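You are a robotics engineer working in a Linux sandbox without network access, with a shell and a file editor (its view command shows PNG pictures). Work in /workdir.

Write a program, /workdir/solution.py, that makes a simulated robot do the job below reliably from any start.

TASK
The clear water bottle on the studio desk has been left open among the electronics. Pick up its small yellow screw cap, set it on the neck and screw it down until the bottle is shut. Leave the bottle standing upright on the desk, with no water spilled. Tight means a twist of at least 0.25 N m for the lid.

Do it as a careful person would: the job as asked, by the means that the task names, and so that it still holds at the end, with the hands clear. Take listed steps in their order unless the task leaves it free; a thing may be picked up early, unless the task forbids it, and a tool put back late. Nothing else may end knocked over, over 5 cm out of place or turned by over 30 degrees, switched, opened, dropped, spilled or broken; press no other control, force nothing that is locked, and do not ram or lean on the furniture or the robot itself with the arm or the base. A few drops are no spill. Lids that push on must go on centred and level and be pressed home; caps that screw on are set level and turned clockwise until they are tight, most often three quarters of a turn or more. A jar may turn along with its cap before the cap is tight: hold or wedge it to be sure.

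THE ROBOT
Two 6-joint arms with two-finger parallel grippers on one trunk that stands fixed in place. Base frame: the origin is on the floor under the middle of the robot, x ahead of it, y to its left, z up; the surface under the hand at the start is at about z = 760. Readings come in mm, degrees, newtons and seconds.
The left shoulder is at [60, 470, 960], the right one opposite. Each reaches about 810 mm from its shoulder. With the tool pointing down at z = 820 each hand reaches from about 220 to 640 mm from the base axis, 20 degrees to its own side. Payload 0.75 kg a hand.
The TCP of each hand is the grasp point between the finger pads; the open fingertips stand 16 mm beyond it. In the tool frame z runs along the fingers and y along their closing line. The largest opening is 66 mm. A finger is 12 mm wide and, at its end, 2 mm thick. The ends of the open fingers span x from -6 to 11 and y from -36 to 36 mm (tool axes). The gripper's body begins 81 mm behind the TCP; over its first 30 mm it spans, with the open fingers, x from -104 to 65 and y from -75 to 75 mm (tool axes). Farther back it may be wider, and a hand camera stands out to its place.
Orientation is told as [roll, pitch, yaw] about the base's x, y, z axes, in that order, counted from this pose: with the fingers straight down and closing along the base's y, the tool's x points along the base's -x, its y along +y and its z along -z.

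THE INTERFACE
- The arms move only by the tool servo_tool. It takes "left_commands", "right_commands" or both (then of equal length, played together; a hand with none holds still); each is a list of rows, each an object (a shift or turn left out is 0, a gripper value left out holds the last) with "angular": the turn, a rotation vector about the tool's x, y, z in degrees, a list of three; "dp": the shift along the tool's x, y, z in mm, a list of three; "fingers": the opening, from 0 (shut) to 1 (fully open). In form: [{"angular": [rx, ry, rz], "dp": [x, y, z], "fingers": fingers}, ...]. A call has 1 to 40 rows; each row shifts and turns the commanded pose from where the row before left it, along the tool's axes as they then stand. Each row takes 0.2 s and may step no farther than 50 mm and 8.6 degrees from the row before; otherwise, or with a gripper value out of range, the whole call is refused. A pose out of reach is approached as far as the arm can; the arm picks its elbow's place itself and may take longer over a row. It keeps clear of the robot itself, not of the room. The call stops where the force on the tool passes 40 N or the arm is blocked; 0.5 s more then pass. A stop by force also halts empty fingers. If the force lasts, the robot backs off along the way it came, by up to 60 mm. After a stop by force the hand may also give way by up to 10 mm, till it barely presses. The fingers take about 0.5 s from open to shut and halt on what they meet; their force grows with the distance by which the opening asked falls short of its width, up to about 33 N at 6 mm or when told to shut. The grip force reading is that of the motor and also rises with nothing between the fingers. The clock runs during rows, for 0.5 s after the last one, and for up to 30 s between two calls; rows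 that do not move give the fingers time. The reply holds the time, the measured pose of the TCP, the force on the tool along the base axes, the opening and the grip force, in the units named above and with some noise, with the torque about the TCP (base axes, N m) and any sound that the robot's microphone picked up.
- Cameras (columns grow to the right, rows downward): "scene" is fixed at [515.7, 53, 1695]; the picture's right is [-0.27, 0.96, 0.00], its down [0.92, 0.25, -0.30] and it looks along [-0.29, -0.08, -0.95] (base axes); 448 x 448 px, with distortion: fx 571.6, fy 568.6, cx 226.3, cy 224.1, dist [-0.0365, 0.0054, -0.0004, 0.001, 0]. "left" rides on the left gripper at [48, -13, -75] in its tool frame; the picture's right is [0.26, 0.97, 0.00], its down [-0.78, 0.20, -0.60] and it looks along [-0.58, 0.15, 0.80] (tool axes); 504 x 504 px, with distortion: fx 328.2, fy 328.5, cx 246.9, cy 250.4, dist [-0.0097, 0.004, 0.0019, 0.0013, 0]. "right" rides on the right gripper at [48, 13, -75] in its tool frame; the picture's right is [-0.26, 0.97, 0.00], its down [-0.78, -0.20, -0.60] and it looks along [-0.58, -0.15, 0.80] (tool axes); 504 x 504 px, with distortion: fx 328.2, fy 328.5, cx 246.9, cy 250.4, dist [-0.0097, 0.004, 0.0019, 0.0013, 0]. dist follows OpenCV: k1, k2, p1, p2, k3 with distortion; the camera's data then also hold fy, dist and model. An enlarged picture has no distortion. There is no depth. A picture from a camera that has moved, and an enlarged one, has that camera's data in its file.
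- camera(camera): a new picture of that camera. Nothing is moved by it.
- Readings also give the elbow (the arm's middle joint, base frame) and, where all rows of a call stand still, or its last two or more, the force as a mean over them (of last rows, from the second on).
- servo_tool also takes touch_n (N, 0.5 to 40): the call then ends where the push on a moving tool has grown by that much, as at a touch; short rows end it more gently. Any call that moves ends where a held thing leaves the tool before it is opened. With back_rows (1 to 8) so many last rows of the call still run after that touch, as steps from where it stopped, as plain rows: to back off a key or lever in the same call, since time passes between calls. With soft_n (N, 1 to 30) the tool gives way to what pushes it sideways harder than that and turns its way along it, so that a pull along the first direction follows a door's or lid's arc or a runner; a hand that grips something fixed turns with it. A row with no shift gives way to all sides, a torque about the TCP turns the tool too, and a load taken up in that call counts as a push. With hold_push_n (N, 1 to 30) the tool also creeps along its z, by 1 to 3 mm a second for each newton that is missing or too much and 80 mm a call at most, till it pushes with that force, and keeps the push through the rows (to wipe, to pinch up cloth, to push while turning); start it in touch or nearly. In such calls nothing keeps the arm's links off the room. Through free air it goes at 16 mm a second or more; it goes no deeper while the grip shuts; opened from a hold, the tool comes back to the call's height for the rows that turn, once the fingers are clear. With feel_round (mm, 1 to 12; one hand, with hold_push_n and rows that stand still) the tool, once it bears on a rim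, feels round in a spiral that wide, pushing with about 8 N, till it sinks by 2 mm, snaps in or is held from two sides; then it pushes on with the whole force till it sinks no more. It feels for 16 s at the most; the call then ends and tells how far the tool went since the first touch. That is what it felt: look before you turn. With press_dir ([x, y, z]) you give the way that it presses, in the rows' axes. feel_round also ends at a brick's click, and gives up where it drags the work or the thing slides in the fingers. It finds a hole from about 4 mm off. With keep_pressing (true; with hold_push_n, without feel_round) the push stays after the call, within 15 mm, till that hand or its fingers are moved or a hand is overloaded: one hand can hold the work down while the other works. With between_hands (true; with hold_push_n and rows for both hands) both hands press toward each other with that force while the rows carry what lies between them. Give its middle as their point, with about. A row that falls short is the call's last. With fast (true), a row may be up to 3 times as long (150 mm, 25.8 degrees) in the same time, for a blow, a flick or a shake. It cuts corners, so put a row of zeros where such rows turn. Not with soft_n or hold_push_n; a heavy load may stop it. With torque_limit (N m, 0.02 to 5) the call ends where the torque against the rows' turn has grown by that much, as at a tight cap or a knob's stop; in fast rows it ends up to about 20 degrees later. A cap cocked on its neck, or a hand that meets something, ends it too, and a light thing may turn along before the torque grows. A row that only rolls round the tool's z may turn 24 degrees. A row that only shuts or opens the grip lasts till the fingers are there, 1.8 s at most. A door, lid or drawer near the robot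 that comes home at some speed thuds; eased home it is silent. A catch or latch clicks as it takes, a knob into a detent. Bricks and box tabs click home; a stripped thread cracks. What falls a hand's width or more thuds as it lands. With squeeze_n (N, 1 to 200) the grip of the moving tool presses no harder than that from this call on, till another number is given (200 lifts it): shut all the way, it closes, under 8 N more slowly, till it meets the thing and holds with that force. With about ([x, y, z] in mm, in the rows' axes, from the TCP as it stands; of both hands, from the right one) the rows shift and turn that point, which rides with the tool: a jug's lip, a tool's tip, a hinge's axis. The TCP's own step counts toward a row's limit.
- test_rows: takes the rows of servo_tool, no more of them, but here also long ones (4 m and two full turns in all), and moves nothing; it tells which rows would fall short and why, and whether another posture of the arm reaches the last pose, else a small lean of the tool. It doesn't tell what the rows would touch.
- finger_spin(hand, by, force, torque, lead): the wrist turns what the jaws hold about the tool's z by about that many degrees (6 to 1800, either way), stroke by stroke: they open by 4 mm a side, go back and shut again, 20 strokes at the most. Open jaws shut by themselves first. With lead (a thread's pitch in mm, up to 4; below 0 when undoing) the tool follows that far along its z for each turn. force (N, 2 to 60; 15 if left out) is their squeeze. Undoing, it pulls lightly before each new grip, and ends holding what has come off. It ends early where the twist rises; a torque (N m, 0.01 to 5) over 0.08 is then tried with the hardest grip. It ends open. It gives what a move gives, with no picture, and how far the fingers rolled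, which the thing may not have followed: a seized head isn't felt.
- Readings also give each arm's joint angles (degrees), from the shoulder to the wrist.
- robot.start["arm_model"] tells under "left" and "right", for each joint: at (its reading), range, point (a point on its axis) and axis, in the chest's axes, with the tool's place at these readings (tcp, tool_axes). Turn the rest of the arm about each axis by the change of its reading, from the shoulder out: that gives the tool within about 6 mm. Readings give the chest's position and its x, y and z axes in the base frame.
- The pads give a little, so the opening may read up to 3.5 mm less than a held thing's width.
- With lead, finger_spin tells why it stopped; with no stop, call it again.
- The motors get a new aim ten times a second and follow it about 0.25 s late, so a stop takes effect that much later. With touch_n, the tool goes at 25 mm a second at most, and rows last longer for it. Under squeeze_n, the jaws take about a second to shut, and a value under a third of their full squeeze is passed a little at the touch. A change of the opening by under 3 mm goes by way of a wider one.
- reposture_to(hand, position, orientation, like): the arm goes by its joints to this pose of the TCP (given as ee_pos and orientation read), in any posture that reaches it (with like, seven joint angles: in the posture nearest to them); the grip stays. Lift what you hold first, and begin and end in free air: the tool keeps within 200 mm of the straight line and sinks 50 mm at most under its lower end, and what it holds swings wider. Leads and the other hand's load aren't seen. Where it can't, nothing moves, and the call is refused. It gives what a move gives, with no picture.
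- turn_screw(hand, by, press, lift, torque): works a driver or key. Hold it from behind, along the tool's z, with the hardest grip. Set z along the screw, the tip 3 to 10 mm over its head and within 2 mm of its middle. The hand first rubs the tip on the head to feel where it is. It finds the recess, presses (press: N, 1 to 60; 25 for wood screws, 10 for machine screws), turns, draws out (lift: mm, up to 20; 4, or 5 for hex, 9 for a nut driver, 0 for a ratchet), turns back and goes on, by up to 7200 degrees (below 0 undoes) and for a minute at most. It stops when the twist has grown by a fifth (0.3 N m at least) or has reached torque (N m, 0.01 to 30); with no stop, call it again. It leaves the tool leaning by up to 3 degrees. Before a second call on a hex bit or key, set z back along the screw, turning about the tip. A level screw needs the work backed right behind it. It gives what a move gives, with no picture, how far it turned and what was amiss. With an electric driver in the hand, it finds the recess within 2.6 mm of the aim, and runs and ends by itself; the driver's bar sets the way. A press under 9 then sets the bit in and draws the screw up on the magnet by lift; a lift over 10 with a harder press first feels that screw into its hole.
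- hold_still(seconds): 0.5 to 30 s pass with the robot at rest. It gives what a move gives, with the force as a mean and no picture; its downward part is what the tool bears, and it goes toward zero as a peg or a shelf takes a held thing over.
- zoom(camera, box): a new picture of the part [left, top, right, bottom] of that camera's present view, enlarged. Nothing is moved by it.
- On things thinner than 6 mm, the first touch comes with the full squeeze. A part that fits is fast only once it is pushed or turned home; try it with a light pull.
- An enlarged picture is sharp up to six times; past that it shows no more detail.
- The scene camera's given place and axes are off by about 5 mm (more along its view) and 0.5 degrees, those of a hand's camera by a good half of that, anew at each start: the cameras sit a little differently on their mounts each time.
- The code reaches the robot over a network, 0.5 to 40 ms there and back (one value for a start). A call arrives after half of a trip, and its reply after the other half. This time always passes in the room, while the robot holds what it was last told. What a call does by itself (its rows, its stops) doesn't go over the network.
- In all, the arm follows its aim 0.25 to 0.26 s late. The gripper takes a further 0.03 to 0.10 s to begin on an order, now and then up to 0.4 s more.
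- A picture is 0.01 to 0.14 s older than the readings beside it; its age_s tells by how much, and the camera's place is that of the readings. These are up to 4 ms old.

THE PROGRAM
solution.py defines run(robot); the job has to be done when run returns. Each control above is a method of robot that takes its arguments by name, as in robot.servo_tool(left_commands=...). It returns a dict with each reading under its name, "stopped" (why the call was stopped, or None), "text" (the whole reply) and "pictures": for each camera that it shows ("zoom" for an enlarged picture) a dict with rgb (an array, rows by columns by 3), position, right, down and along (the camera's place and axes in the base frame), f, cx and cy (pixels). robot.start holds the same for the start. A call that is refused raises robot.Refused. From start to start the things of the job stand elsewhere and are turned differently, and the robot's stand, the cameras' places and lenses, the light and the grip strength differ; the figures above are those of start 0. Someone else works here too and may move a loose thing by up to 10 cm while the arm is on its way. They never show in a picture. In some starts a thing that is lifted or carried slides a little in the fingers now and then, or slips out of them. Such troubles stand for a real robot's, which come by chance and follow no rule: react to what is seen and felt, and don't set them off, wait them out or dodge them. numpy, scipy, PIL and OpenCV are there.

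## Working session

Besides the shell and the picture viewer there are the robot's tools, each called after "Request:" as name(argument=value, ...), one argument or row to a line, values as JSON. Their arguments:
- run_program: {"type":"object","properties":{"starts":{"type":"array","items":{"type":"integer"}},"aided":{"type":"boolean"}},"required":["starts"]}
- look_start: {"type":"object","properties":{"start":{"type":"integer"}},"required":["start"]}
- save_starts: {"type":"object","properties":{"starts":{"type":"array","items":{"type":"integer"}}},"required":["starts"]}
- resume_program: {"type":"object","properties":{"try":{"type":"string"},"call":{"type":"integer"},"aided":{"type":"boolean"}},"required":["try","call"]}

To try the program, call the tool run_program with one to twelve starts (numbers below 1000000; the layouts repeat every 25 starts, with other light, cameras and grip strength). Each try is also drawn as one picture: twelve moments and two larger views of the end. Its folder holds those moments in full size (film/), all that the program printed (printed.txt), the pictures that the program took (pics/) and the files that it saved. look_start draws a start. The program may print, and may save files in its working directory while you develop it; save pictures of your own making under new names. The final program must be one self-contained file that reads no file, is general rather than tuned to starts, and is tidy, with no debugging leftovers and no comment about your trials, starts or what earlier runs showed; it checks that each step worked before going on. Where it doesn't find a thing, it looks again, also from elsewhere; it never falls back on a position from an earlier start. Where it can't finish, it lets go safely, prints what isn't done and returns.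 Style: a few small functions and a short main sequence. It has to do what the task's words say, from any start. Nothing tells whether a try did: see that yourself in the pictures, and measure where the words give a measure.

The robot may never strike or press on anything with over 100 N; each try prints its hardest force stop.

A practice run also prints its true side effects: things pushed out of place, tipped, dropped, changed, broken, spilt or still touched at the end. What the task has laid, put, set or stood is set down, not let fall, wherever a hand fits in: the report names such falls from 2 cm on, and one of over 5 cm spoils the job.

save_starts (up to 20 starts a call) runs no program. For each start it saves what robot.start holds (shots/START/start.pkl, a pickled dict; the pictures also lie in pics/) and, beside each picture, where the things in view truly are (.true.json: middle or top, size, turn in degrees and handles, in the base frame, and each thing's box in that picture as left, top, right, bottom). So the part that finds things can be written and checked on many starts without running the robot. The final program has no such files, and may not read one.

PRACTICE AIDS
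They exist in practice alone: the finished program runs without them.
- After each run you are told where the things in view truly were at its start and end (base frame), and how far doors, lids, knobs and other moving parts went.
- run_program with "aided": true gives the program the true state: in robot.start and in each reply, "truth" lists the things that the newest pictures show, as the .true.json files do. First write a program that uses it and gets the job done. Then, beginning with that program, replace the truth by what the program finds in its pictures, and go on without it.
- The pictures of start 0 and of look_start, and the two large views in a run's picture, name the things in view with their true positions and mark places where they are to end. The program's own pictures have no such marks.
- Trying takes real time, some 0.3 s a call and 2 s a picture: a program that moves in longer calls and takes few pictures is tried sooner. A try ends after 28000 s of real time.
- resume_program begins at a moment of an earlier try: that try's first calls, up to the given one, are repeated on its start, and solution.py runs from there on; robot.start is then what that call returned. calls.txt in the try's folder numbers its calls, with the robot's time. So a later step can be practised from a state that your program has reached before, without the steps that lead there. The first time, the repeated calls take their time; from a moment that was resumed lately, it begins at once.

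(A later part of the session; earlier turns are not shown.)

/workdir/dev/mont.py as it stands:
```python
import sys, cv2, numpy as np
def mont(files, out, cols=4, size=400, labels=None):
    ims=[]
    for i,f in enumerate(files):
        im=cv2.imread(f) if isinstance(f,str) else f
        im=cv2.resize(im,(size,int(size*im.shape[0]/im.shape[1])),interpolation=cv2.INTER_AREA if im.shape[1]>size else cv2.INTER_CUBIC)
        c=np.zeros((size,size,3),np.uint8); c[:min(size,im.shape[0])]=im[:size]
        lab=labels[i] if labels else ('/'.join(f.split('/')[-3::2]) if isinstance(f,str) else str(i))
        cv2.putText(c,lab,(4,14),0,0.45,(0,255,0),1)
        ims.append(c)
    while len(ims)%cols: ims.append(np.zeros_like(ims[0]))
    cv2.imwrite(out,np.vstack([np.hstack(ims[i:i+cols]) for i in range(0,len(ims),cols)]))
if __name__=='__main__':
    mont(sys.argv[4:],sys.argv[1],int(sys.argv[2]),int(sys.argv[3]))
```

Request:
run_program(
  starts=[7,9,22],
  aided=true,
)

```text
start 7: the program ran to its end; ended at 23 s after 23 calls; force stops 0; side effects: none; picture: runs/007_start7/film.png
truly, at the start (base frame, mm): water bottle middle [448.0, 29.0, 866.0], turned 30.0 degrees; lid middle [490.0, -170.0, 766.0], turned -90.0 degrees
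truly, at the end (base frame, mm): water bottle middle [448.0, 29.0, 866.0], turned 30.0 degrees; lid middle [490.0, -170.0, 766.0], turned -90.0 degrees; right arrow key middle [737.0, -210.0, 767.0], slid to -0.0 (shut 0.0, open 1.0); down arrow key middle [737.0, -192.0, 767.0], slid to -0.0 (shut 0.0, open 1.0); left arrow key middle [737.0, -174.0, 767.0], slid to -0.0 (shut 0.0, open 1.0); second control key middle [736.0, -146.0, 767.0], slid to -0.0 (shut 0.0, open 1.0); menu key middle [736.0, -121.0, 767.0], slid to -0.0 (shut 0.0, open 1.0); keypad enter key middle [738.0, -287.0, 767.0], slid to -0.0 (shut 0.0, open 1.0); second alt key middle [736.0, -99.0, 767.0], slid to -0.0 (shut 0.0, open 1.0); up arrow key middle [755.0, -192.0, 767.0], slid to -0.0 (shut 0.0, open 1.0); keypad one key middle [756.0, -233.0, 767.0], slid to -0.0 (shut 0.0, open 1.0); keypad two key middle [756.0, -251.0, 767.0], slid to -0.0 (shut 0.0, open 1.0); keypad three key middle [756.0, -269.0, 767.0], slid to -0.0 (shut 0.0, open 1.0); second shift key middle [754.0, -135.0, 767.0], slid to -0.0 (shut 0.0, open 1.0); keypad tab key middle [756.0, -287.0, 767.0], slid to -0.0 (shut 0.0, open 1.0); slash key middle [754.0, -101.0, 767.0], slid to -0.0 (shut 0.0, open 1.0)
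truly, parts that move: control key slides from 0 (shut) to 1 (open) mm: -0 at the start, -0 to -0 on the way, -0 at the end; fn key slides from 0 (shut) to 1 (open) mm: -0 at the start, -0 to -0 on the way, -0 at the end; alt key slides from 0 (shut) to 1 (open) mm: -0 at the start, -0 to -0 on the way, -0 at the end; shift key slides from 0 (shut) to 1 (open) mm: -0 at the start, -0 to -0 on the way, -0 at the end; letter z key slides from 0 (shut) to 1 (open) mm: -0 at the start, -0 to -0 on the way, -0 at the end; letter x key slides from 0 (shut) to 1 (open) mm: -0 at the start, -0 to -0 on the way, -0 at the end; letter c key slides from 0 (shut) to 1 (open) mm: -0 at the start, -0 to -0 on the way, -0 at the end; caps key slides from 0 (shut) to 1 (open) mm: -0 at the start, -0 to -0 on the way, -0 at the end
[50, 0, 130, 20, -50, 165] [ 26.53   2.64 128.41 -53.97 -56.03 217.52]
[50, 0, 130, -20, -50, -165] [  26.53    2.64  128.41  -53.97  -56.03 -142.48]
[50, 0, 130, 160, 50, 0] [ 26.55   2.63 128.44 126.04  56.04  37.51]
[50, 0, 130, -160, 50, 0] [  26.55    2.63  128.44 -233.96   56.04   37.51]
rep left t 6.1 p [ 400.2  148.7 1059.4] p-cmd [-0.49 -1.39 -0.6 ] rot-cmd [ 0.18  0.24 -0.04] q [  26.7    2.6    0.   128.3  -54.1  -55.7 -142.1] w 65.9 F [ 0.5 -1.8  7.4] T [0.16 0.17 0.34] 
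 left t 7.4 p [ 409.6  124.3 1005.2] p-cmd [-2.01  2.16 -4.8 ] rot-cmd [0.76 0.65 0.06] q [  30.    13.2    0.   126.7  -46.7  -59.  -151.8] w 65.9 F [-8.2  5.4  5.4] T [0.33 0.11 0.06] 
 left t 9.0 p [428.4  78.2 971. ] p-cmd [-1.4   2.63 -4.  ] rot-cmd [ 0.52  0.61 -0.04] q [  34.8   23.9    0.   118.2  -40.7  -58.7 -156. ] w 65.9 F [-8.6  8.2  4.6] T [-0.25 -0.09 -0.21] 
 left t 10.3 p [430.7  73.5 930.6] p-cmd [-0.92  2.59 -4.4 ] rot-cmd [0.89 0.8  0.06] q [  35.3   30.6    0.   117.   -38.3  -62.4 -160.3] w 65.9 F [-7.7  5.8  8.9] T [0.37 0.15 0.04] 
 right t 15.8 p [ 358.4  -85.  1043.9] p-cmd [-2.38 -1.82  3.9 ] rot-cmd [ 0.   -0.   -0.33] q [52.2 27.3  0.  54.2  0.  98.5  0.3] w 65.9 F [-12.6 -17.2  -8.8] T [ 0.1  -0.01  0.  ] 
 right t 19.9 p [ 384.7 -243.8  906.4] p-cmd [1.32 0.58 6.4 ] rot-cmd [ 0.87 -0.37 -0.1 ] q [ 34.6  12.7   0.  103.6   0.5  62.9  -0.4] w 65.9 F [1.3 1.4 7.1] T [-0.28  0.25  0.03] 
 right t 21.6 p [ 398.1 -232.   813.1] p-cmd [-1.69  0.94  3.1 ] rot-cmd [ 0.41  0.29 -0.  ] q [ 34.9  25.5   0.  104.3   0.6  50.2  -0.5] w 65.9 F [-9.1 -7.7  2.5] T [-0.28  0.24  0.1 ] 
 right t 23.0 p [ 431.7 -208.3  813.1] p-cmd [-0.89  1.75  3.1 ] rot-cmd [ 0.58  0.04 -0.  ] q [34.9 31.5  0.  93.4  0.6 54.9 -0.4] w 65.9 F [-11.8  -9.6   1.8] T [ 0.14 -0.32  0.07]

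start 9: the program ran to its end; ended at 25 s after 23 calls; force stops 0; side effects: none; picture: runs/007_start9/film.png
truly, at the start (base frame, mm): water bottle middle [481.0, 73.0, 866.0], turned -16.0 degrees; headphone lead middle [335.0, 742.0, 765.0]; lid middle [340.0, -120.0, 766.0], turned -90.0 degrees; wired headphones middle [567.0, 760.0, 794.0], turned -90.0 degrees; sticky notes middle [250.0, 560.0, 765.0], turned -78.0 degrees; headphone plug middle [451.0, 560.0, 767.0], turned -90.0 degrees; right arrow key middle [587.0, -160.0, 767.0], slid to -0.0 (shut 0.0, open 1.0); down arrow key middle [587.0, -142.0, 767.0], slid to -0.0 (shut 0.0, open 1.0); keypad zero key middle [588.0, -192.0, 767.0], slid to -0.0 (shut 0.0, open 1.0); left arrow key middle [587.0, -124.0, 767.0], slid to -0.0 (shut 0.0, open 1.0); keypad full-stop key middle [588.0, -219.0, 767.0], slid to -0.0 (shut 0.0, open 1.0); second control key middle [586.0, -96.0, 767.0], slid to -0.0 (shut 0.0, open 1.0); keypad enter key middle [588.0, -237.0, 767.0], slid to -0.0 (shut 0.0, open 1.0); menu key middle [586.0, -71.0, 767.0], slid to -0.0 (shut 0.0, open 1.0); up arrow key middle [605.0, -142.0, 767.0], slid to -0.0 (shut 0.0, open 1.0); keypad one key middle [606.0, -183.0, 767.0], slid to -0.0 (shut 0.0, open 1.0)
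truly, at the end (base frame, mm): water bottle middle [481.0, 73.0, 866.0], turned -16.0 degrees; lid middle [340.0, -120.0, 766.0], turned -90.0 degrees; control key middle [583.0, 149.0, 767.0], slid to -0.0 (shut 0.0, open 1.0); fn key middle [583.0, 124.0, 767.0], slid to -0.0 (shut 0.0, open 1.0); alt key middle [583.0, 101.0, 767.0], slid to -0.0 (shut 0.0, open 1.0); shift key middle [601.0, 143.0, 767.0], slid to -0.0 (shut 0.0, open 1.0); letter z key middle [601.0, 113.0, 767.0], slid to -0.0 (shut 0.0, open 1.0); caps key middle [619.0, 147.0, 768.0], slid to -0.0 (shut 0.0, open 1.0); letter x key middle [602.0, 95.0, 767.0], slid to -0.0 (shut 0.0, open 1.0); letter a key middle [620.0, 122.0, 768.0], slid to -0.0 (shut 0.0, open 1.0); letter c key middle [602.0, 77.0, 767.0], slid to -0.0 (shut 0.0, open 1.0); letter s key middle [620.0, 104.0, 768.0], slid to -0.0 (shut 0.0, open 1.0); tab key middle [637.0, 150.0, 769.0], slid to -0.0 (shut 0.0, open 1.0); letter v key middle [602.0, 59.0, 767.0], slid to -0.0 (shut 0.0, open 1.0); letter d key middle [620.0, 86.0, 768.0], slid to -0.0 (shut 0.0, open 1.0); letter q key middle [638.0, 127.0, 769.0], slid to -0.0 (shut 0.0, open 1.0)
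truly, parts that move: right arrow key slides from 0 (shut) to 1 (open) mm: -0 at the start, -0 to -0 on the way, -0 at the end; down arrow key slides from 0 (shut) to 1 (open) mm: -0 at the start, -0 to -0 on the way, -0 at the end; keypad zero key slides from 0 (shut) to 1 (open) mm: -0 at the start, -0 to -0 on the way, -0 at the end; left arrow key slides from 0 (shut) to 1 (open) mm: -0 at the start, -0 to -0 on the way, -0 at the end; keypad full-stop key slides from 0 (shut) to 1 (open) mm: -0 at the start, -0 to -0 on the way, -0 at the end; second control key slides from 0 (shut) to 1 (open) mm: -0 at the start, -0 to -0 on the way, -0 at the end; keypad enter key slides from 0 (shut) to 1 (open) mm: -0 at the start, -0 to -0 on the way, -0 at the end; menu key slides from 0 (shut) to 1 (open) mm: -0 at the start, -0 to -0 on the way, -0 at the end
[50, 0, 130, 20, -50, 165] [ 20.54   1.34 130.08 -54.4  -56.65 217.52]
[50, 0, 130, -20, -50, -165] [  20.54    1.34  130.08  -54.4   -56.65 -142.48]
[50, 0, 130, 160, 50, 0] [ 20.53   1.36 130.06 125.59  56.64  37.53]
[50, 0, 130, -160, 50, 0] [  20.53    1.36  130.06 -234.41   56.64   37.53]
rep left t 7.7 p [ 423.2  188.3 1058.9] p-cmd [ 0.57 -0.86 -1.1 ] rot-cmd [ 0.15  0.26 -0.08] q [  20.7    1.5    0.   129.9  -54.6  -56.4 -142.2] w 65.9 F [ 2.1 -3.1  7. ] T [0.24 0.17 0.29] 
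 left t 9.1 p [ 433.2  163.  1001.2] p-cmd [-2.9   0.65 -8.8 ] rot-cmd [ 0.74  1.07 -0.08] q [  24.3   12.7    0.   128.7  -46.6  -60.  -152.4] w 65.9 F [-11.1   5.6   4.2] T [0.41 0.19 0.07] 
 left t 10.6 p [455.1 119.5 967.6] p-cmd [-3.45  1.82 -7.4 ] rot-cmd [ 0.43  1.01 -0.28] q [  29.3   23.3    0.   120.4  -40.6  -60.  -156.7] w 65.9 F [-12.2   8.    4.6] T [-0.3  -0.16 -0.25] 
 left t 12.0 p [458.5 114.6 926.8] p-cmd [-2.29  1.39 -8.2 ] rot-cmd [0.82 1.14 0.02] q [  29.8   30.3    0.   119.   -38.1  -63.7 -161. ] w 65.9 F [-10.6   6.5   7.2] T [0.45 0.18 0.05] 
 right t 17.5 p [ 359.   -83.6 1040.4] p-cmd [-1.24 -0.84  0.4 ] rot-cmd [-0.12 -0.16 -0.31] q [52.3 27.6  0.  54.4 -0.2 98.1  0.3] w 65.8 F [-12.1 -16.   -7.7] T [-0.08  0.16  0.  ] 
 right t 21.7 p [ 260.8 -219.3  906.1] p-cmd [2.01 2.21 6.1 ] rot-cmd [ 0.56 -0.58  0.06] q [ 51.4   0.3   0.  120.5  -0.1  58.4   0. ] w 65.8 F [2.6 0.3 6.4] T [-0.38  0.16  0.09] 
 right t 23.5 p [ 273.4 -203.9  815.4] p-cmd [2.12 2.   5.4 ] rot-cmd [ 0.33 -0.39 -0.04] q [ 51.3  14.9   0.  122.1  -0.1  42.6   0. ] w 65.8 F [-1.2 -2.6  4.5] T [-0.4   0.2   0.04] 
 right t 24.8 p [ 297.8 -173.7  813.1] p-cmd [1.53 0.96 3.1 ] rot-cmd [ 0.31 -0.25 -0.04] q [ 51.2  20.6   0.  113.    0.   46.   -0.1] w 65.8 F [ -7.6 -10.5   1.2] T [ 0.34 -0.34  0.01]

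start 22: the program ran to its end; ended at 22 s after 23 calls; force stops 0; side effects: none; picture: runs/007_start22/film.png
truly, at the start (base frame, mm): water bottle middle [488.0, 26.0, 866.0], turned -126.0 degrees; lid middle [340.0, -20.0, 766.0], turned -90.0 degrees; keypad enter key middle [588.0, -138.0, 767.0], slid to -0.0 (shut 0.0, open 1.0); keypad full-stop key middle [588.0, -119.0, 767.0], slid to -0.0 (shut 0.0, open 1.0); keypad zero key middle [588.0, -92.0, 767.0], slid to -0.0 (shut 0.0, open 1.0); right arrow key middle [587.0, -60.0, 767.0], slid to -0.0 (shut 0.0, open 1.0); keypad tab key middle [606.0, -137.0, 767.0], slid to -0.0 (shut 0.0, open 1.0); keypad three key middle [606.0, -119.0, 767.0], slid to -0.0 (shut 0.0, open 1.0); keypad two key middle [606.0, -101.0, 767.0], slid to -0.0 (shut 0.0, open 1.0); down arrow key middle [587.0, -42.0, 767.0], slid to -0.0 (shut 0.0, open 1.0); keypad one key middle [606.0, -83.0, 767.0], slid to -0.0 (shut 0.0, open 1.0); left arrow key middle [587.0, -24.0, 767.0], slid to -0.0 (shut 0.0, open 1.0); main click button middle [556.0, -367.0, 776.0], slid to -0.0 (shut 0.0, open 1.0); keypad equals key middle [625.0, -137.0, 768.0], slid to -0.0 (shut 0.0, open 1.0); keypad six key middle [624.0, -119.0, 768.0], slid to -0.0 (shut 0.0, open 1.0); up arrow key middle [605.0, -42.0, 767.0], slid to -0.0 (shut 0.0, open 1.0)
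truly, at the end (base frame, mm): water bottle middle [488.0, 26.0, 866.0], turned -126.0 degrees; lid middle [340.0, -20.0, 766.0], turned -90.0 degrees; space bar middle [585.0, 126.0, 767.0], slid to -0.0 (shut 0.0, open 1.0); alt key middle [584.0, 201.0, 767.0], slid to -0.0 (shut 0.0, open 1.0); second alt key middle [586.0, 51.0, 767.0], slid to -0.0 (shut 0.0, open 1.0); letter n key middle [603.0, 122.0, 767.0], slid to -0.0 (shut 0.0, open 1.0); letter b key middle [603.0, 140.0, 767.0], slid to -0.0 (shut 0.0, open 1.0); letter m key middle [603.0, 104.0, 767.0], slid to -0.0 (shut 0.0, open 1.0); letter v key middle [602.0, 158.0, 767.0], slid to -0.0 (shut 0.0, open 1.0); comma key middle [603.0, 86.0, 767.0], slid to -0.0 (shut 0.0, open 1.0); letter c key middle [602.0, 177.0, 767.0], slid to -0.0 (shut 0.0, open 1.0); fn key middle [583.0, 224.0, 767.0], slid to -0.0 (shut 0.0, open 1.0); menu key middle [586.0, 28.0, 767.0], slid to -0.0 (shut 0.0, open 1.0); full-stop key middle [604.0, 67.0, 767.0], slid to -0.0 (shut 0.0, open 1.0); letter x key middle [602.0, 195.0, 767.0], slid to -0.0 (shut 0.0, open 1.0); slash key middle [604.0, 49.0, 767.0], slid to -0.0 (shut 0.0, open 1.0)
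truly, parts that move: keypad enter key slides from 0 (shut) to 1 (open) mm: -0 at the start, -0 to -0 on the way, -0 at the end; keypad full-stop key slides from 0 (shut) to 1 (open) mm: -0 at the start, -0 to -0 on the way, -0 at the end; keypad zero key slides from 0 (shut) to 1 (open) mm: -0 at the start, -0 to -0 on the way, -0 at the end; right arrow key slides from 0 (shut) to 1 (open) mm: -0 at the start, -0 to -0 on the way, -0 at the end; keypad tab key slides from 0 (shut) to 1 (open) mm: -0 at the start, -0 to -0 on the way, -0 at the end; keypad three key slides from 0 (shut) to 1 (open) mm: -0 at the start, -0 to -0 on the way, -0 at the end; keypad two key slides from 0 (shut) to 1 (open) mm: -0 at the start, -0 to -0 on the way, -0 at the end; down arrow key slides from 0 (shut) to 1 (open) mm: -0 at the start, -0 to -0 on the way, -0 at the end
[50, 0, 130, 20, -50, 165] [ 25.86   6.9  122.6  -52.98 -53.91 217.99]
[50, 0, 130, -20, -50, -165] [  25.86    6.9   122.6   -52.98  -53.91 -142.01]
[50, 0, 130, 160, 50, 0] [ 25.86   6.9  122.58 127.01  53.9   38.01]
[50, 0, 130, -160, 50, 0] [  25.86    6.9   122.58 -232.99   53.9    38.01]
rep left t 5.7 p [ 435.8  144.  1059.1] p-cmd [ 0.57 -0.81 -0.9 ] rot-cmd [0.38 0.46 0.25] q [  26.1    6.9    0.   122.4  -53.   -53.1 -141.6] w 65.9 F [ 1.6 -2.7  7.7] T [0.25 0.21 0.33] 
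 left t 7.0 p [ 445.6  120.1 1003.3] p-cmd [-1.81  2.71 -6.7 ] rot-cmd [ 0.92  1.05 -0.05] q [  28.8   17.1    0.   120.5  -46.5  -56.5 -150.1] w 65.9 F [-12.    7.7   5.1] T [0.42 0.14 0.13] 
 left t 8.6 p [465.2  74.7 968.5] p-cmd [-2.5  3.  -6.5] rot-cmd [ 0.61  0.92 -0.15] q [  33.2   27.6    0.   111.5  -41.2  -55.9 -153.9] w 65.9 F [-11.5   9.8   4.8] T [-0.24 -0.14 -0.25] 
 left t 9.9 p [468.   70.4 928.5] p-cmd [-1.73  3.27 -6.5 ] rot-cmd [ 0.91  0.93 -0.05] q [  33.6   33.9    0.   110.3  -38.7  -59.3 -158.1] w 65.9 F [-11.7   9.6   7.3] T [0.43 0.11 0.09] 
 right t 15.4 p [ 377.6 -100.  1043.1] p-cmd [-2.52 -0.98  3.1 ] rot-cmd [-0.08  0.07  0.09] q [49.3 27.5  0.  54.1  0.  98.6  0. ] w 65.8 F [-16.2 -18.5  -9.3] T [ 0.07  0.06 -0.02] 
 right t 19.1 p [ 274.5 -128.7  906.9] p-cmd [3.18 1.68 6.9 ] rot-cmd [ 0.57 -0.59 -0.01] q [ 57.9  13.9   0.  101.8  -0.2  63.5  -0.1] w 65.8 F [0.4 2.8 6.8] T [-0.26  0.26 -0.04] 
 right t 20.9 p [ 283.2 -114.9  814.3] p-cmd [ 1.31 -1.5   4.3 ] rot-cmd [ 0.06 -0.28 -0.11] q [ 58.   26.2   0.  102.9  -0.3  50.8   0. ] w 65.8 F [-6.9 -7.8  4.6] T [-0.3   0.25 -0.04] 
 right t 22.3 p [303.9 -80.6 814.3] p-cmd [ 0.88 -1.17  4.3 ] rot-cmd [ 0.23 -0.38 -0.21] q [58.1 32.1  0.  92.  -0.3 55.5  0.3] w 65.8 F [ -8.5 -15.2   1.6] T [ 0.37 -0.13  0.02]
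```

```bash
cd /workdir; python3 dev/mont.py dev/m.png 6 310 $(for s in 7 9 22; do ls runs/007_start$s/pics/*.png | grep -v /000 | sed -n '1,3p;5p;8,9p'; done)
```

```text
(no output)
```

View /workdir/dev/m.png

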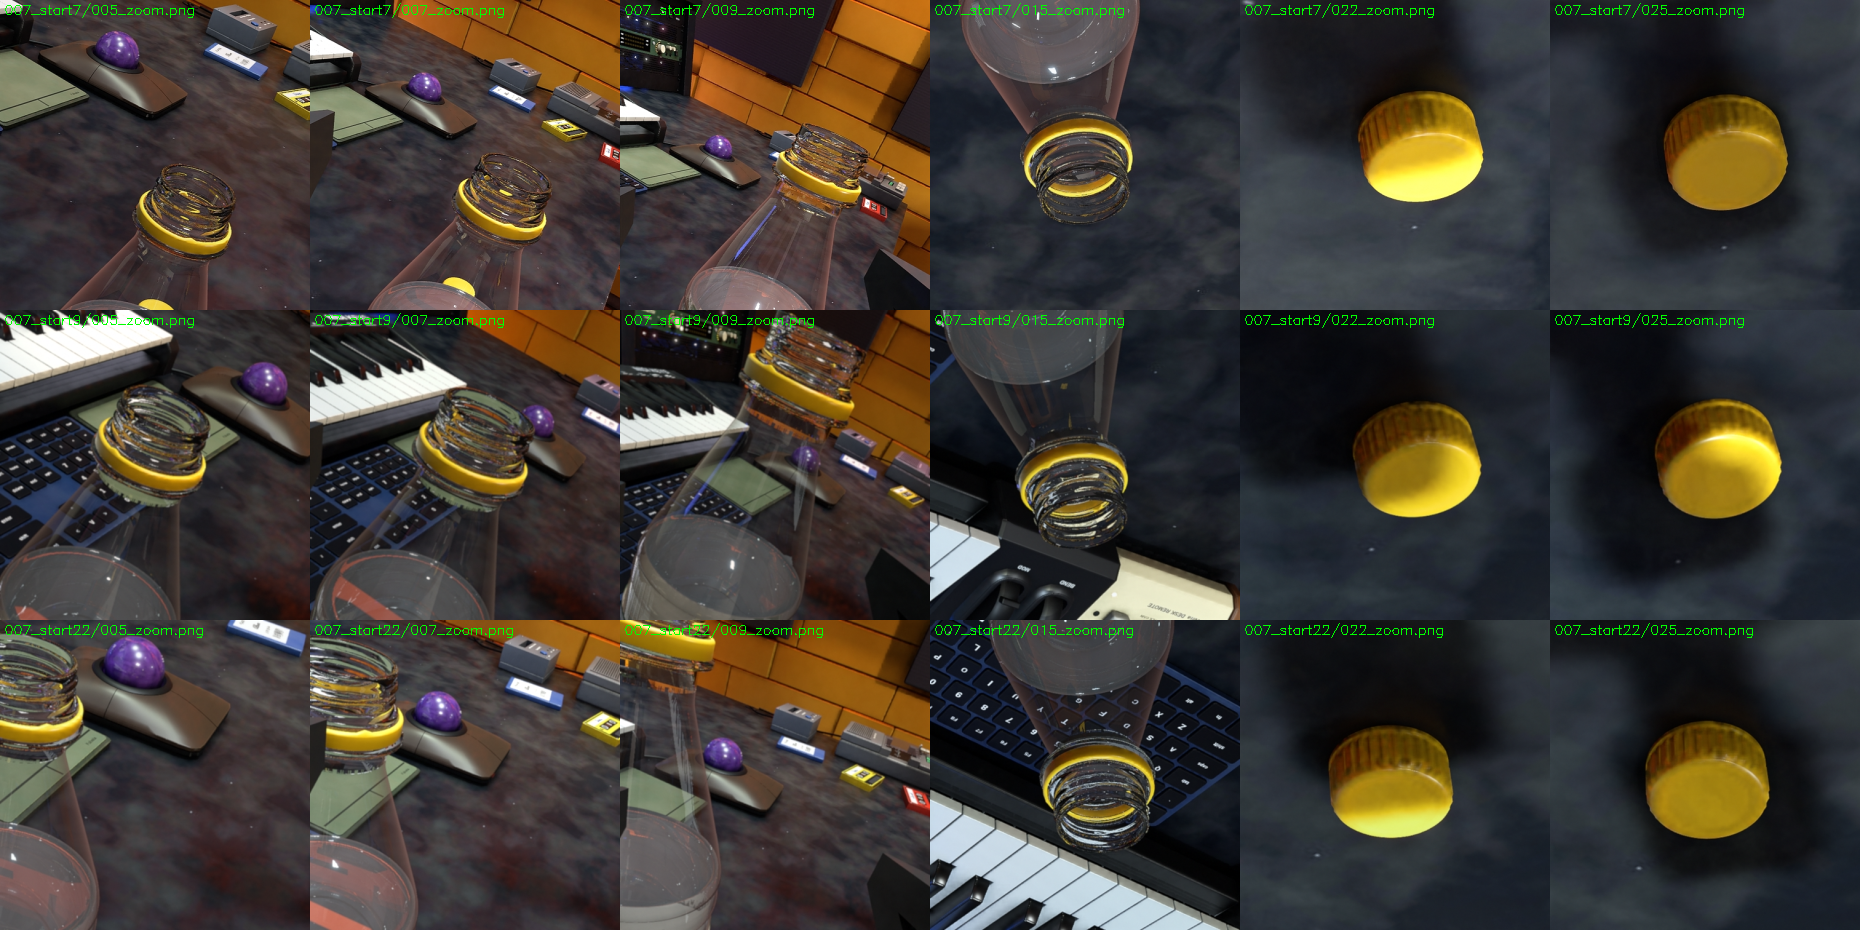

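```bash
cd /workdir; cat > dev/col.py <<'E'
import pickle,cv2,numpy as np,sys
sys.path.insert(0,'dev')
from mont import mont
def yellow(rgb):
    r,g,b=np.moveaxis(rgb.astype(np.float32),2,0)
    sat=(np.minimum(r,g)-b)/(np.maximum(r,g)+25)
    return sat
ims=[]
for s,idx in((7,[2,4,7]),(9,[2,4,8]),(22,[2,4,7])):
    L=pickle.load(open(f'runs/007_start{s}/log.pkl','rb'))
    for i in idx:
        rgb=L[i]['pic']['rgb']; ims+= [rgb[:,:,::-1].copy(),cv2.applyColorMap(np.uint8(np.clip(yellow(rgb)/0.8,0,1)*255),cv2.COLORMAP_JET)]
for s in (0,5,13):
    rgb=pickle.load(open(f'shots/{s}/start.pkl','rb'))['pictures']['scene']['rgb'][180:400,120:340]; ims+= [rgb[:,:,::-1].copy(),cv2.applyColorMap(np.uint8(np.clip(yellow(rgb)/0.8,0,1)*255),cv2.COLORMAP_JET)]
mont(ims,'dev/m.png',6,310)
E
python3 dev/col.py
```

```text
(no output)
```

View /workdir/dev/m.png

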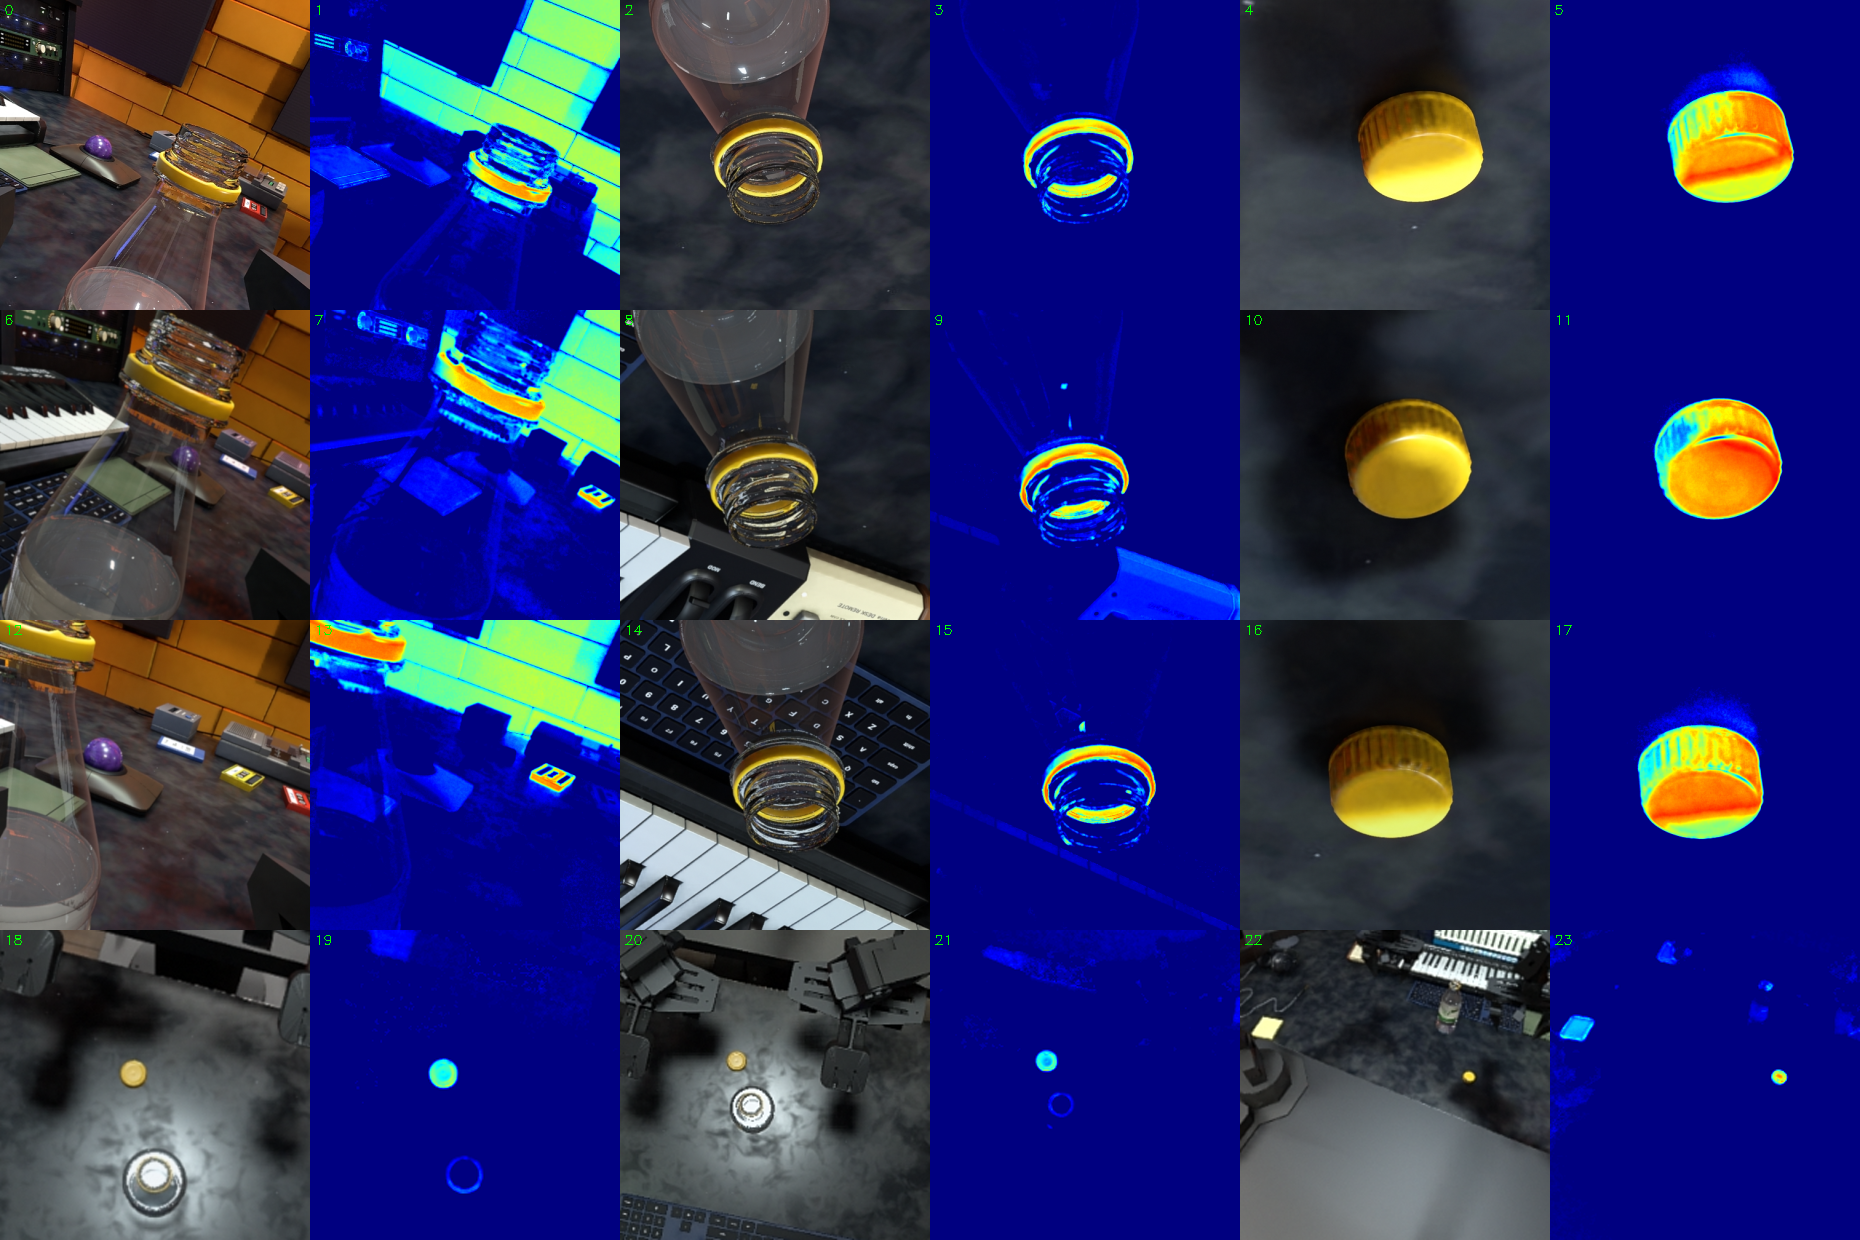

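```bash
cd /workdir; cat > dev/vis.py <<'E'
import cv2
import numpy as np
from scipy.ndimage import gaussian_filter1d, map_coordinates
from scipy.spatial.transform import Rotation
UP = np.array([0.0, 0.0, 1.0])
CAP = np.array([(15.8, -6.5), (15.8, 5.0), (15.3, 6.1), (14.3, 6.5)])
RING = np.array([(15.8, -2.0), (15.8, 2.0)])
def unit(v):
    return v / np.linalg.norm(v, axis=-1, keepdims=True)
def turn(vector):
    return Rotation.from_rotvec(vector, degrees=True).as_matrix()
def project(pic, points):
    d = points - pic["position"]
    depth = np.maximum(d @ pic["along"], 1.0)
    x, y = d @ pic["right"] / depth, d @ pic["down"] / depth
    k1, k2 = pic.get("dist", (0, 0))[:2]
    r2 = np.minimum(x * x + y * y, 2.0)
    bend = 1 + k1 * r2 + k2 * r2 * r2
    return np.stack([pic["cx"] + pic["f"] * x * bend, pic["cy"] + pic.get("fy", pic["f"]) * y * bend], -1)
def sample(image, pixels):
    return map_coordinates(image, [pixels[..., 1], pixels[..., 0]], order=1, mode="nearest")
def yellowness(pic):
    r, g, b = np.moveaxis(pic["rgb"].astype(np.float32), 2, 0)
    return np.clip((np.minimum(r, g) - b) / (np.maximum(r, g) + 25), 0, 0.5) * 2
def axes_seen(pic, centre, axis):
    side = unit(np.cross(axis, pic["position"] - centre + 1e-3))
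    return np.cross(side, axis), side
def outline(pic, shape, centre, axis):
    """Rim points (offsets from the centre) that form the silhouette, and their outward normals in the picture."""
    near, side = axes_seen(pic, centre, axis)
    a = np.radians(np.arange(0, 360, 1.0))[:, None]
    points = np.vstack([r * (np.cos(a) * near + np.sin(a) * side) + z * axis for r, z in shape])
    b = np.radians(np.arange(0, 360, 3.0))
    normals = np.c_[np.cos(b), np.sin(b)]
    points = points[np.argmax(project(pic, centre + points) @ normals.T, axis=0)]
    if shape is RING:
        sight = unit(pic["position"] - centre)
        path = points[:, None] + np.linspace(0, 16, 9)[:, None] * sight / max(sight @ axis, 0.3)
        clear = np.linalg.norm(np.cross(path, axis), axis=2).min(axis=1) > 14.3
        points, normals = points[clear], normals[clear]
    return points, normals
def search(pic, shape, places):
    """The place at which the shape's silhouette is yellowest inside and least yellow outside, and that contrast."""
    yellow = yellowness(pic)
    size = np.array(yellow.shape[::-1])
    pixels = project(pic, places)
    places = places[np.all((pixels > 0) & (pixels < size), axis=1)]
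    best = (None, 0.0)
    cells = np.floor((places - places.min(axis=0, initial=1e9)) / 60) @ [1, 100, 10000]
    for cell in np.unique(cells):
        group = places[cells == cell]
        middle = group.mean(axis=0)
        rim = outline(pic, shape, middle, UP)[0][::3]
        sight = unit(pic["position"] - middle)
        out = unit(rim - np.outer(rim @ sight, sight))
        inside = rim - 1.0 * out if shape is RING else np.vstack([rim - 1.5 * out, rim * 0.5])
        outside = rim + 2.5 * out
        group = group[sample(yellow, project(pic, group[:, None] + inside[::len(inside) // 5])).mean(axis=1) > 0.05]
        if len(group):
            score = sample(yellow, project(pic, group[:, None] + inside)).mean(axis=1) - sample(yellow, project(pic, group[:, None] + outside)).mean(axis=1)
            if shape is RING:
                score -= 0.5*sample(yellow, project(pic, group[:, None] + 0.3*rim)).mean(axis=1)
            if score.max() > best[1]:
                best = (group[score.argmax()], float(score.max()))
    return best
def grid(centre, half, step):
    spans = [np.arange(-h, h + 1e-6, s) for h, s in zip(np.broadcast_to(half, 3), np.broadcast_to(step, 3))]
    return centre + np.stack(np.meshgrid(*spans), -1).reshape(-1, 3)
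def fit(pic, shape, centre, axis=UP, free_tilt=False, hidden=None, dbg=None):
    r, g, b = np.moveaxis(pic["rgb"].astype(np.float32), 2, 0)
    chroma = cv2.GaussianBlur((r + g) / 2 - b, (0, 0), 1.0)
    yellow = yellowness(pic)
    centre = np.array(centre, float)
    for i, reach in enumerate((3.0, 2.5, 2.0, 1.5, 1.0, 0.8, 0.6, 0.6, 0.6)):
        scale = pic["f"] / ((centre - pic["position"]) @ pic["along"])
        points, normals = outline(pic, shape, centre, axis)
        pixels = project(pic, centre + points)
        steps = np.linspace(-1, 1, 61) * max(reach * scale, 3.0)
        rays = pixels[:, None] + steps[:, None] * normals[:, None]
        level = sample(chroma, rays)
        fall = -np.gradient(level, axis=1)
        k = np.argmax(fall / (np.maximum(level, 0) + 40) * np.exp(-np.linspace(-1, 1, 61) ** 2), axis=1)
        near = np.abs(steps - steps[k][:, None]) <= 2.5
        k = np.argmax(fall * near, axis=1)
        edge = rays[np.arange(len(k)), k]
        off = steps[k] / scale
        gap = max(0.5 * scale, 2.0) * normals
        good = (sample(yellow, edge - gap) - sample(yellow, edge + gap) > 0.2) & (k > 0) & (k < 60)
        seen = np.all((pixels > 3) & (pixels < np.array(yellow.shape[::-1]) - 4), axis=1)
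        if hidden is not None:
            seen &= sample(hidden, pixels) < 0.5
        good &= seen
        tilts = axes_seen(pic, centre, axis) if free_tilt and i > 2 else ()
        moves = list(np.eye(3)) + [np.radians(np.cross(t, points)) for t in tilts]
        J = np.stack([np.sum((project(pic, centre + points + 0.01 * m) - pixels) * normals, axis=1) for m in moves], 1) / (0.01 * scale)
        step = np.zeros(len(moves))
        for width in (1.0, 0.5, 0.3, 0.3):
            weight = good / (1 + ((off - J @ step) / (width * reach)) ** 2) ** 2
            step = np.linalg.solve(J.T @ (J * weight[:, None]) + 1e-3 * np.eye(len(moves)), J.T @ (weight * off))
        centre += step[:3]
        if len(tilts):
            axis = turn(step[3:] @ np.array(tilts)) @ axis
    res = off - J @ step
    fits = good & (np.abs(res) < max(0.35, 1 / scale))
    if dbg is not None: dbg.update(pixels=pixels, edge=edge, fits=fits, rms=np.sqrt(np.mean(res[fits]**2)), res=res, points=points)
    return centre, axis, fits.sum() / max(seen.sum(), 30)
E
cat > dev/tv.py <<'E'
import pickle,sys,time
sys.path.insert(0,'dev')
from vis import *
from mont import mont
np.set_printoptions(precision=1, suppress=True, linewidth=200)
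def draw(pic,d):
    im=cv2.resize(pic['rgb'][:,:,::-1].copy(),None,fx=2,fy=2)
    for p,e,f in zip(d['pixels'],d['edge'],d['fits']):
        cv2.circle(im,tuple(int(x) for x in p*2+0.5),1,(255,0,0),-1); cv2.circle(im,tuple(int(x) for x in e*2+0.5),1,(0,255,0) if f else (0,0,255),-1)
    c=d['pixels'].mean(0)*2; h=int(np.ptp(d['pixels'],axis=0).max()*1.35)
    return cv2.getRectSubPix(im,(2*h,2*h),tuple(c))
if __name__=='__main__':
  ims=[]
  for run in sys.argv[1:]:
    for e in pickle.load(open(run+'/log.pkl','rb')):
        pic=e['pic']
        if e['cam']=='scene' or 'full' in e['tag'] or 'tip' in e['tag']: continue
        ring='ring' in e['tag']
        t=[x for x in e['truth'] if x['name']==('water bottle' if ring else 'lid')]
        if not t: continue
        c=np.array(t[0]['centre'])+[0,0,91 if ring else 0.5]; sh=RING if ring else CAP
        t0=time.time(); p,s=search(pic,sh,grid(c,45 if e['cam']=='left' else 20,2)); t1=time.time()
        if p is None: print('none'); continue
        d={}; p1,_,q=fit(pic,sh,p); p2,a,q2=fit(pic,sh,p1,free_tilt=True,dbg=d)
        print(run[-7:],e['tag'],'s %.2f'%s,p-c,p1-c,'%.2f'%q,p2-c,'tilt',np.degrees(a[:2]),'%.2f rms %.2f'%(q2,d['rms']),'view %.0f'%np.degrees(np.arccos(unit(pic['position']-p2)[2])),'t %.1f'%(t1-t0))
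        ims.append(draw(pic,d))
  mont(ims,'dev/m.png',7,270)
E
python3 dev/tv.py runs/007_start7 runs/007_start9 runs/007_start22
```

```text
_start7 Lring s 0.71 [ -9. -23. -29.] [ -9.8 -15.1 -22.6] 0.64 [ -9.5 -15.3 -24. ] tilt [-3.7 -5.9] 0.98 rms 0.06 view 57 t 1.2
_start7 Lring s 0.71 [-11. -19. -19.] [-11.8 -17.5 -17.9] 0.61 [-11.6 -17.3 -19.1] tilt [-3.8 -5.9] 1.00 rms 0.08 view 60 t 1.3
_start7 Lring s 0.47 [-17. -19. -15.] [-13.1 -34.  -20. ] 0.53 [-13.  -34.8 -19.3] tilt [3.8 1.2] 0.50 rms 0.11 view 74 t 1.6
_start7 Rring s 0.88 [ 4.  0. -2.] [ 4.3  0.8 -2.8] 1.00 [ 4.2  0.7 -2.8] tilt [-0.3  2.2] 1.00 rms 0.06 view 50 t 0.2
_start7 Rcap s 0.94 [-2.  0. -2.] [  3.9   3.5 -10.9] 0.97 [ 2.9  2.9 -9.4] tilt [1.  2.5] 0.98 rms 0.11 view 39 t 0.4
_start7 Rcap s 0.93 [ 4. 10. -8.] [ 2.6  8.8 -7.7] 0.97 [ 1.8  8.4 -7. ] tilt [0.3 1.9] 0.97 rms 0.11 view 52 t 0.4
_start7 Rcap s 0.96 [ 2.  8. -8.] [ 2.2  6.8 -6.5] 0.96 [ 1.7  6.6 -5.8] tilt [0.7 2.3] 1.00 rms 0.12 view 44 t 0.3
_start9 Lring s 0.65 [  9. -21.  -7.] [  7.7 -15.2  -3.7] 0.69 [ 5.8 -9.3 -0.1] tilt [-2.4 -0.8] 0.68 rms 0.12 view 63 t 1.1
_start9 Lring s 0.69 [ 1. -9.  1.] [ 0.4 -4.9  2.6] 0.60 [-1.3  1.9  6.9] tilt [-5.7 -1.8] 0.90 rms 0.08 view 67 t 1.2
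_start9 Lring s 0.37 [ 31. -13.  15.] [ 44.6 -42.6  12.7] 0.59 [ 45.3 -43.8  12.6] tilt [0.  0.6] 0.59 rms 0.10 view 88 t 1.6
_start9 Rring s 0.78 [12.  6. -4.] [15.   9.4 -7.7] 0.58 [ 9.6  2.5 -1.5] tilt [-3.   2.8] 0.94 rms 0.08 view 58 t 0.2
_start9 Rcap s 0.98 [ 12.   4. -14.] [ 8.7  1.2 -7.4] 0.93 [ 8.5  1.  -6.9] tilt [-2.3  2.7] 0.98 rms 0.13 view 40 t 0.3
_start9 Rcap s 0.94 [  4.  12. -10.] [-1.   5.6 -4.3] 0.90 [-1.   5.6 -4.3] tilt [-2.7  1.1] 0.94 rms 0.11 view 51 t 0.3
_start9 Rcap s 0.96 [ 0.  4. -6.] [ 0.4  3.4 -4.5] 0.94 [ 0.3  3.4 -4.4] tilt [-1.8  1.6] 0.98 rms 0.13 view 44 t 0.4
start22 Lring s 0.43 [29. 31. 21.] [29.3 31.4 21.1] 1.00 [36.4 17.7 13.5] tilt [0.5 2.9] 1.00 rms 0.09 view 65 t 0.8
start22 Lring s 0.49 [43. -1.  3.] [27.  28.8 16.9] 0.92 [32.5 18.4 12.1] tilt [-0.8  2.8] 0.92 rms 0.05 view 68 t 1.0
start22 Lring s 0.35 [  1. -25.   1.] [-3.7  6.1  7.1] 0.25 [-7.  26.7  9.6] tilt [ 2.1 -8.8] 0.57 rms 0.06 view 82 t 1.4
start22 Rring s 0.94 [0. 4. 2.] [0.9 4.8 0.6] 0.82 [0.9 4.6 0.5] tilt [ 2.2 -1.5] 0.95 rms 0.06 view 54 t 0.1
start22 Rcap s 0.99 [-2.  2.  2.] [ 1.1  7.6 -5.7] 0.93 [ 0.9  7.2 -5.2] tilt [ 2.9 -1.6] 0.95 rms 0.12 view 40 t 0.4
start22 Rcap s 0.90 [ 6.  6. -6.] [ 5.2  4.6 -3.3] 0.92 [ 5.2  4.6 -3.3] tilt [ 1.4 -1.9] 0.93 rms 0.13 view 53 t 0.4
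start22 Rcap s 0.94 [ 6.  8. -6.] [ 3.   4.5 -3.5] 0.97 [ 2.9  4.2 -3.2] tilt [ 2.1 -1.6] 0.97 rms 0.12 view 45 t 0.3
```

View /workdir/dev/m.png

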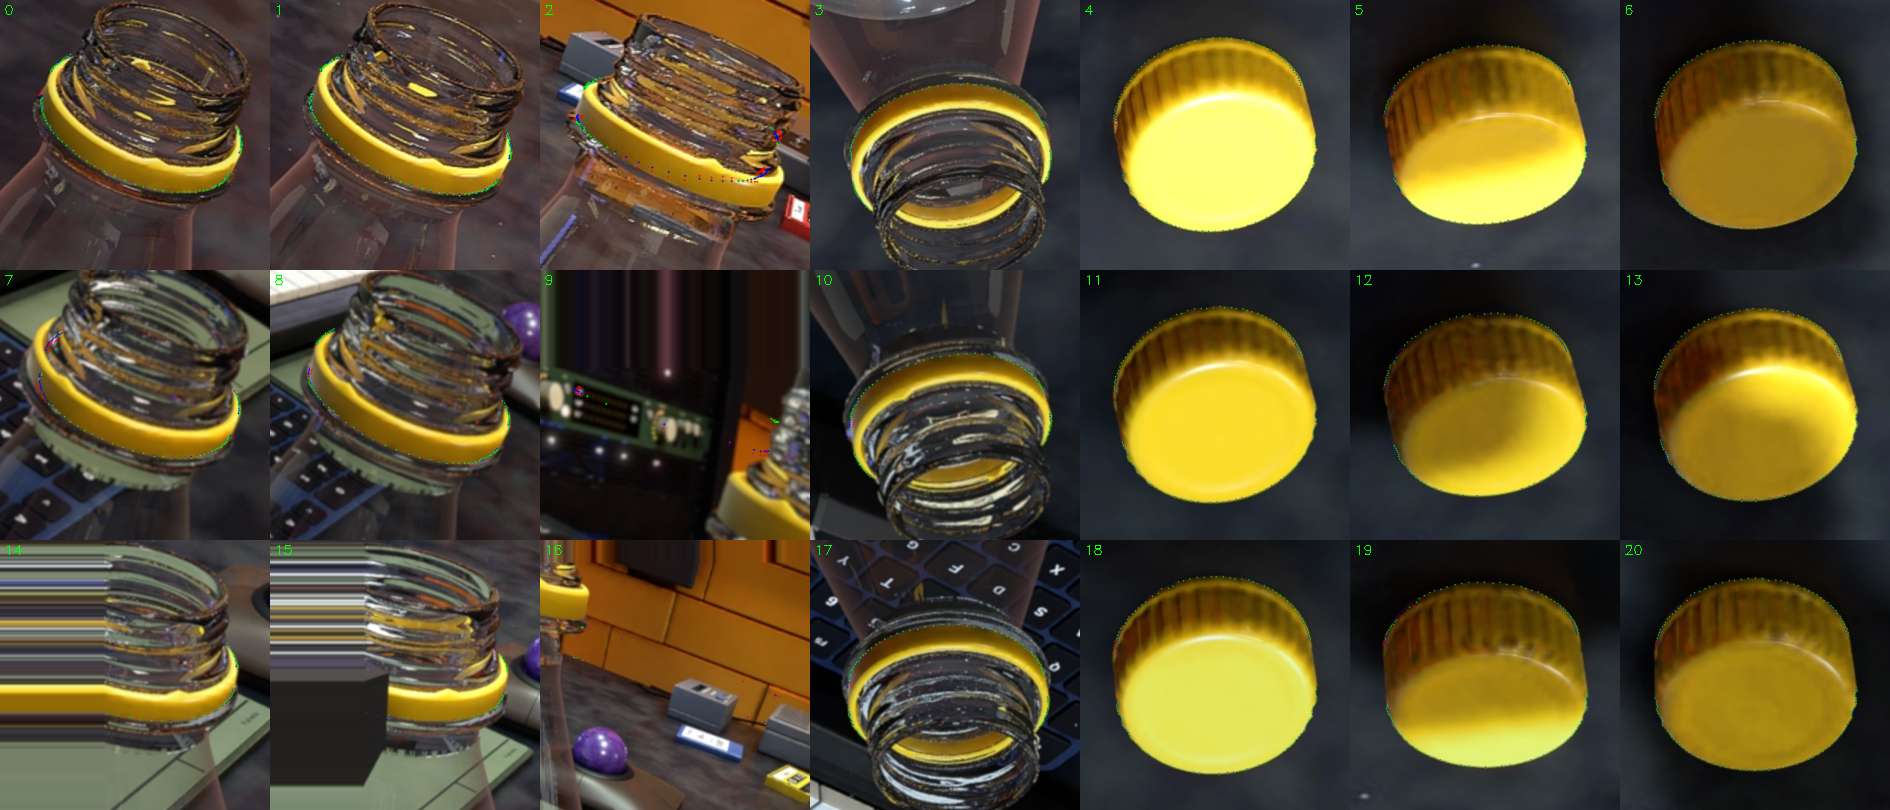

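```bash
cd /workdir; cat > dev/fing.py <<'E'
import pickle,sys
sys.path.insert(0,'dev')
from vis import *
from mont import mont
DOWN=np.diag([-1.,1,-1])
def toolpic(r,side,p=None):
    R=Rotation.from_euler('xyz',r[side+'_orientation'],degrees=True).as_matrix()@DOWN
    p=dict(r['pictures'][side] if p is None else p); p['position']=R.T@(p['position']-r[side+'_ee_pos'])
    for k in('right','down','along'): p[k]=R.T@p[k]
    return p
def onplane(p,uv,y):
    d=p['along']+(uv[0]-p['cx'])/p['f']*p['right']+(uv[1]-p['cy'])/p['f']*p['down']
    return p['position']+d*(y-p['position'][1])/d[1]
if __name__=='__main__':
  ims=[]
  for i,side in ((0,'right'),(13,'right'),(9,'left'),(13,'left')):
    s=pickle.load(open(f'shots/{i}/start.pkl','rb')); p=toolpic(s,side)
    im=np.uint8(255*(p['rgb'][:,:,::-1]/255.)**0.5); im=cv2.resize(im,None,fx=2,fy=2,interpolation=cv2.INTER_CUBIC)
    for y in(-33,33):
        for x in(-6,6):
            uv=project(p,np.array([x,y,16.])); cv2.circle(im,tuple(int(v*2+.5) for v in uv),3,(0,0,255),-1)
    ims.append(im)
  mont(ims,'dev/m.png',2,900)
E
python3 dev/fing.py
```

```text
(no output)
```

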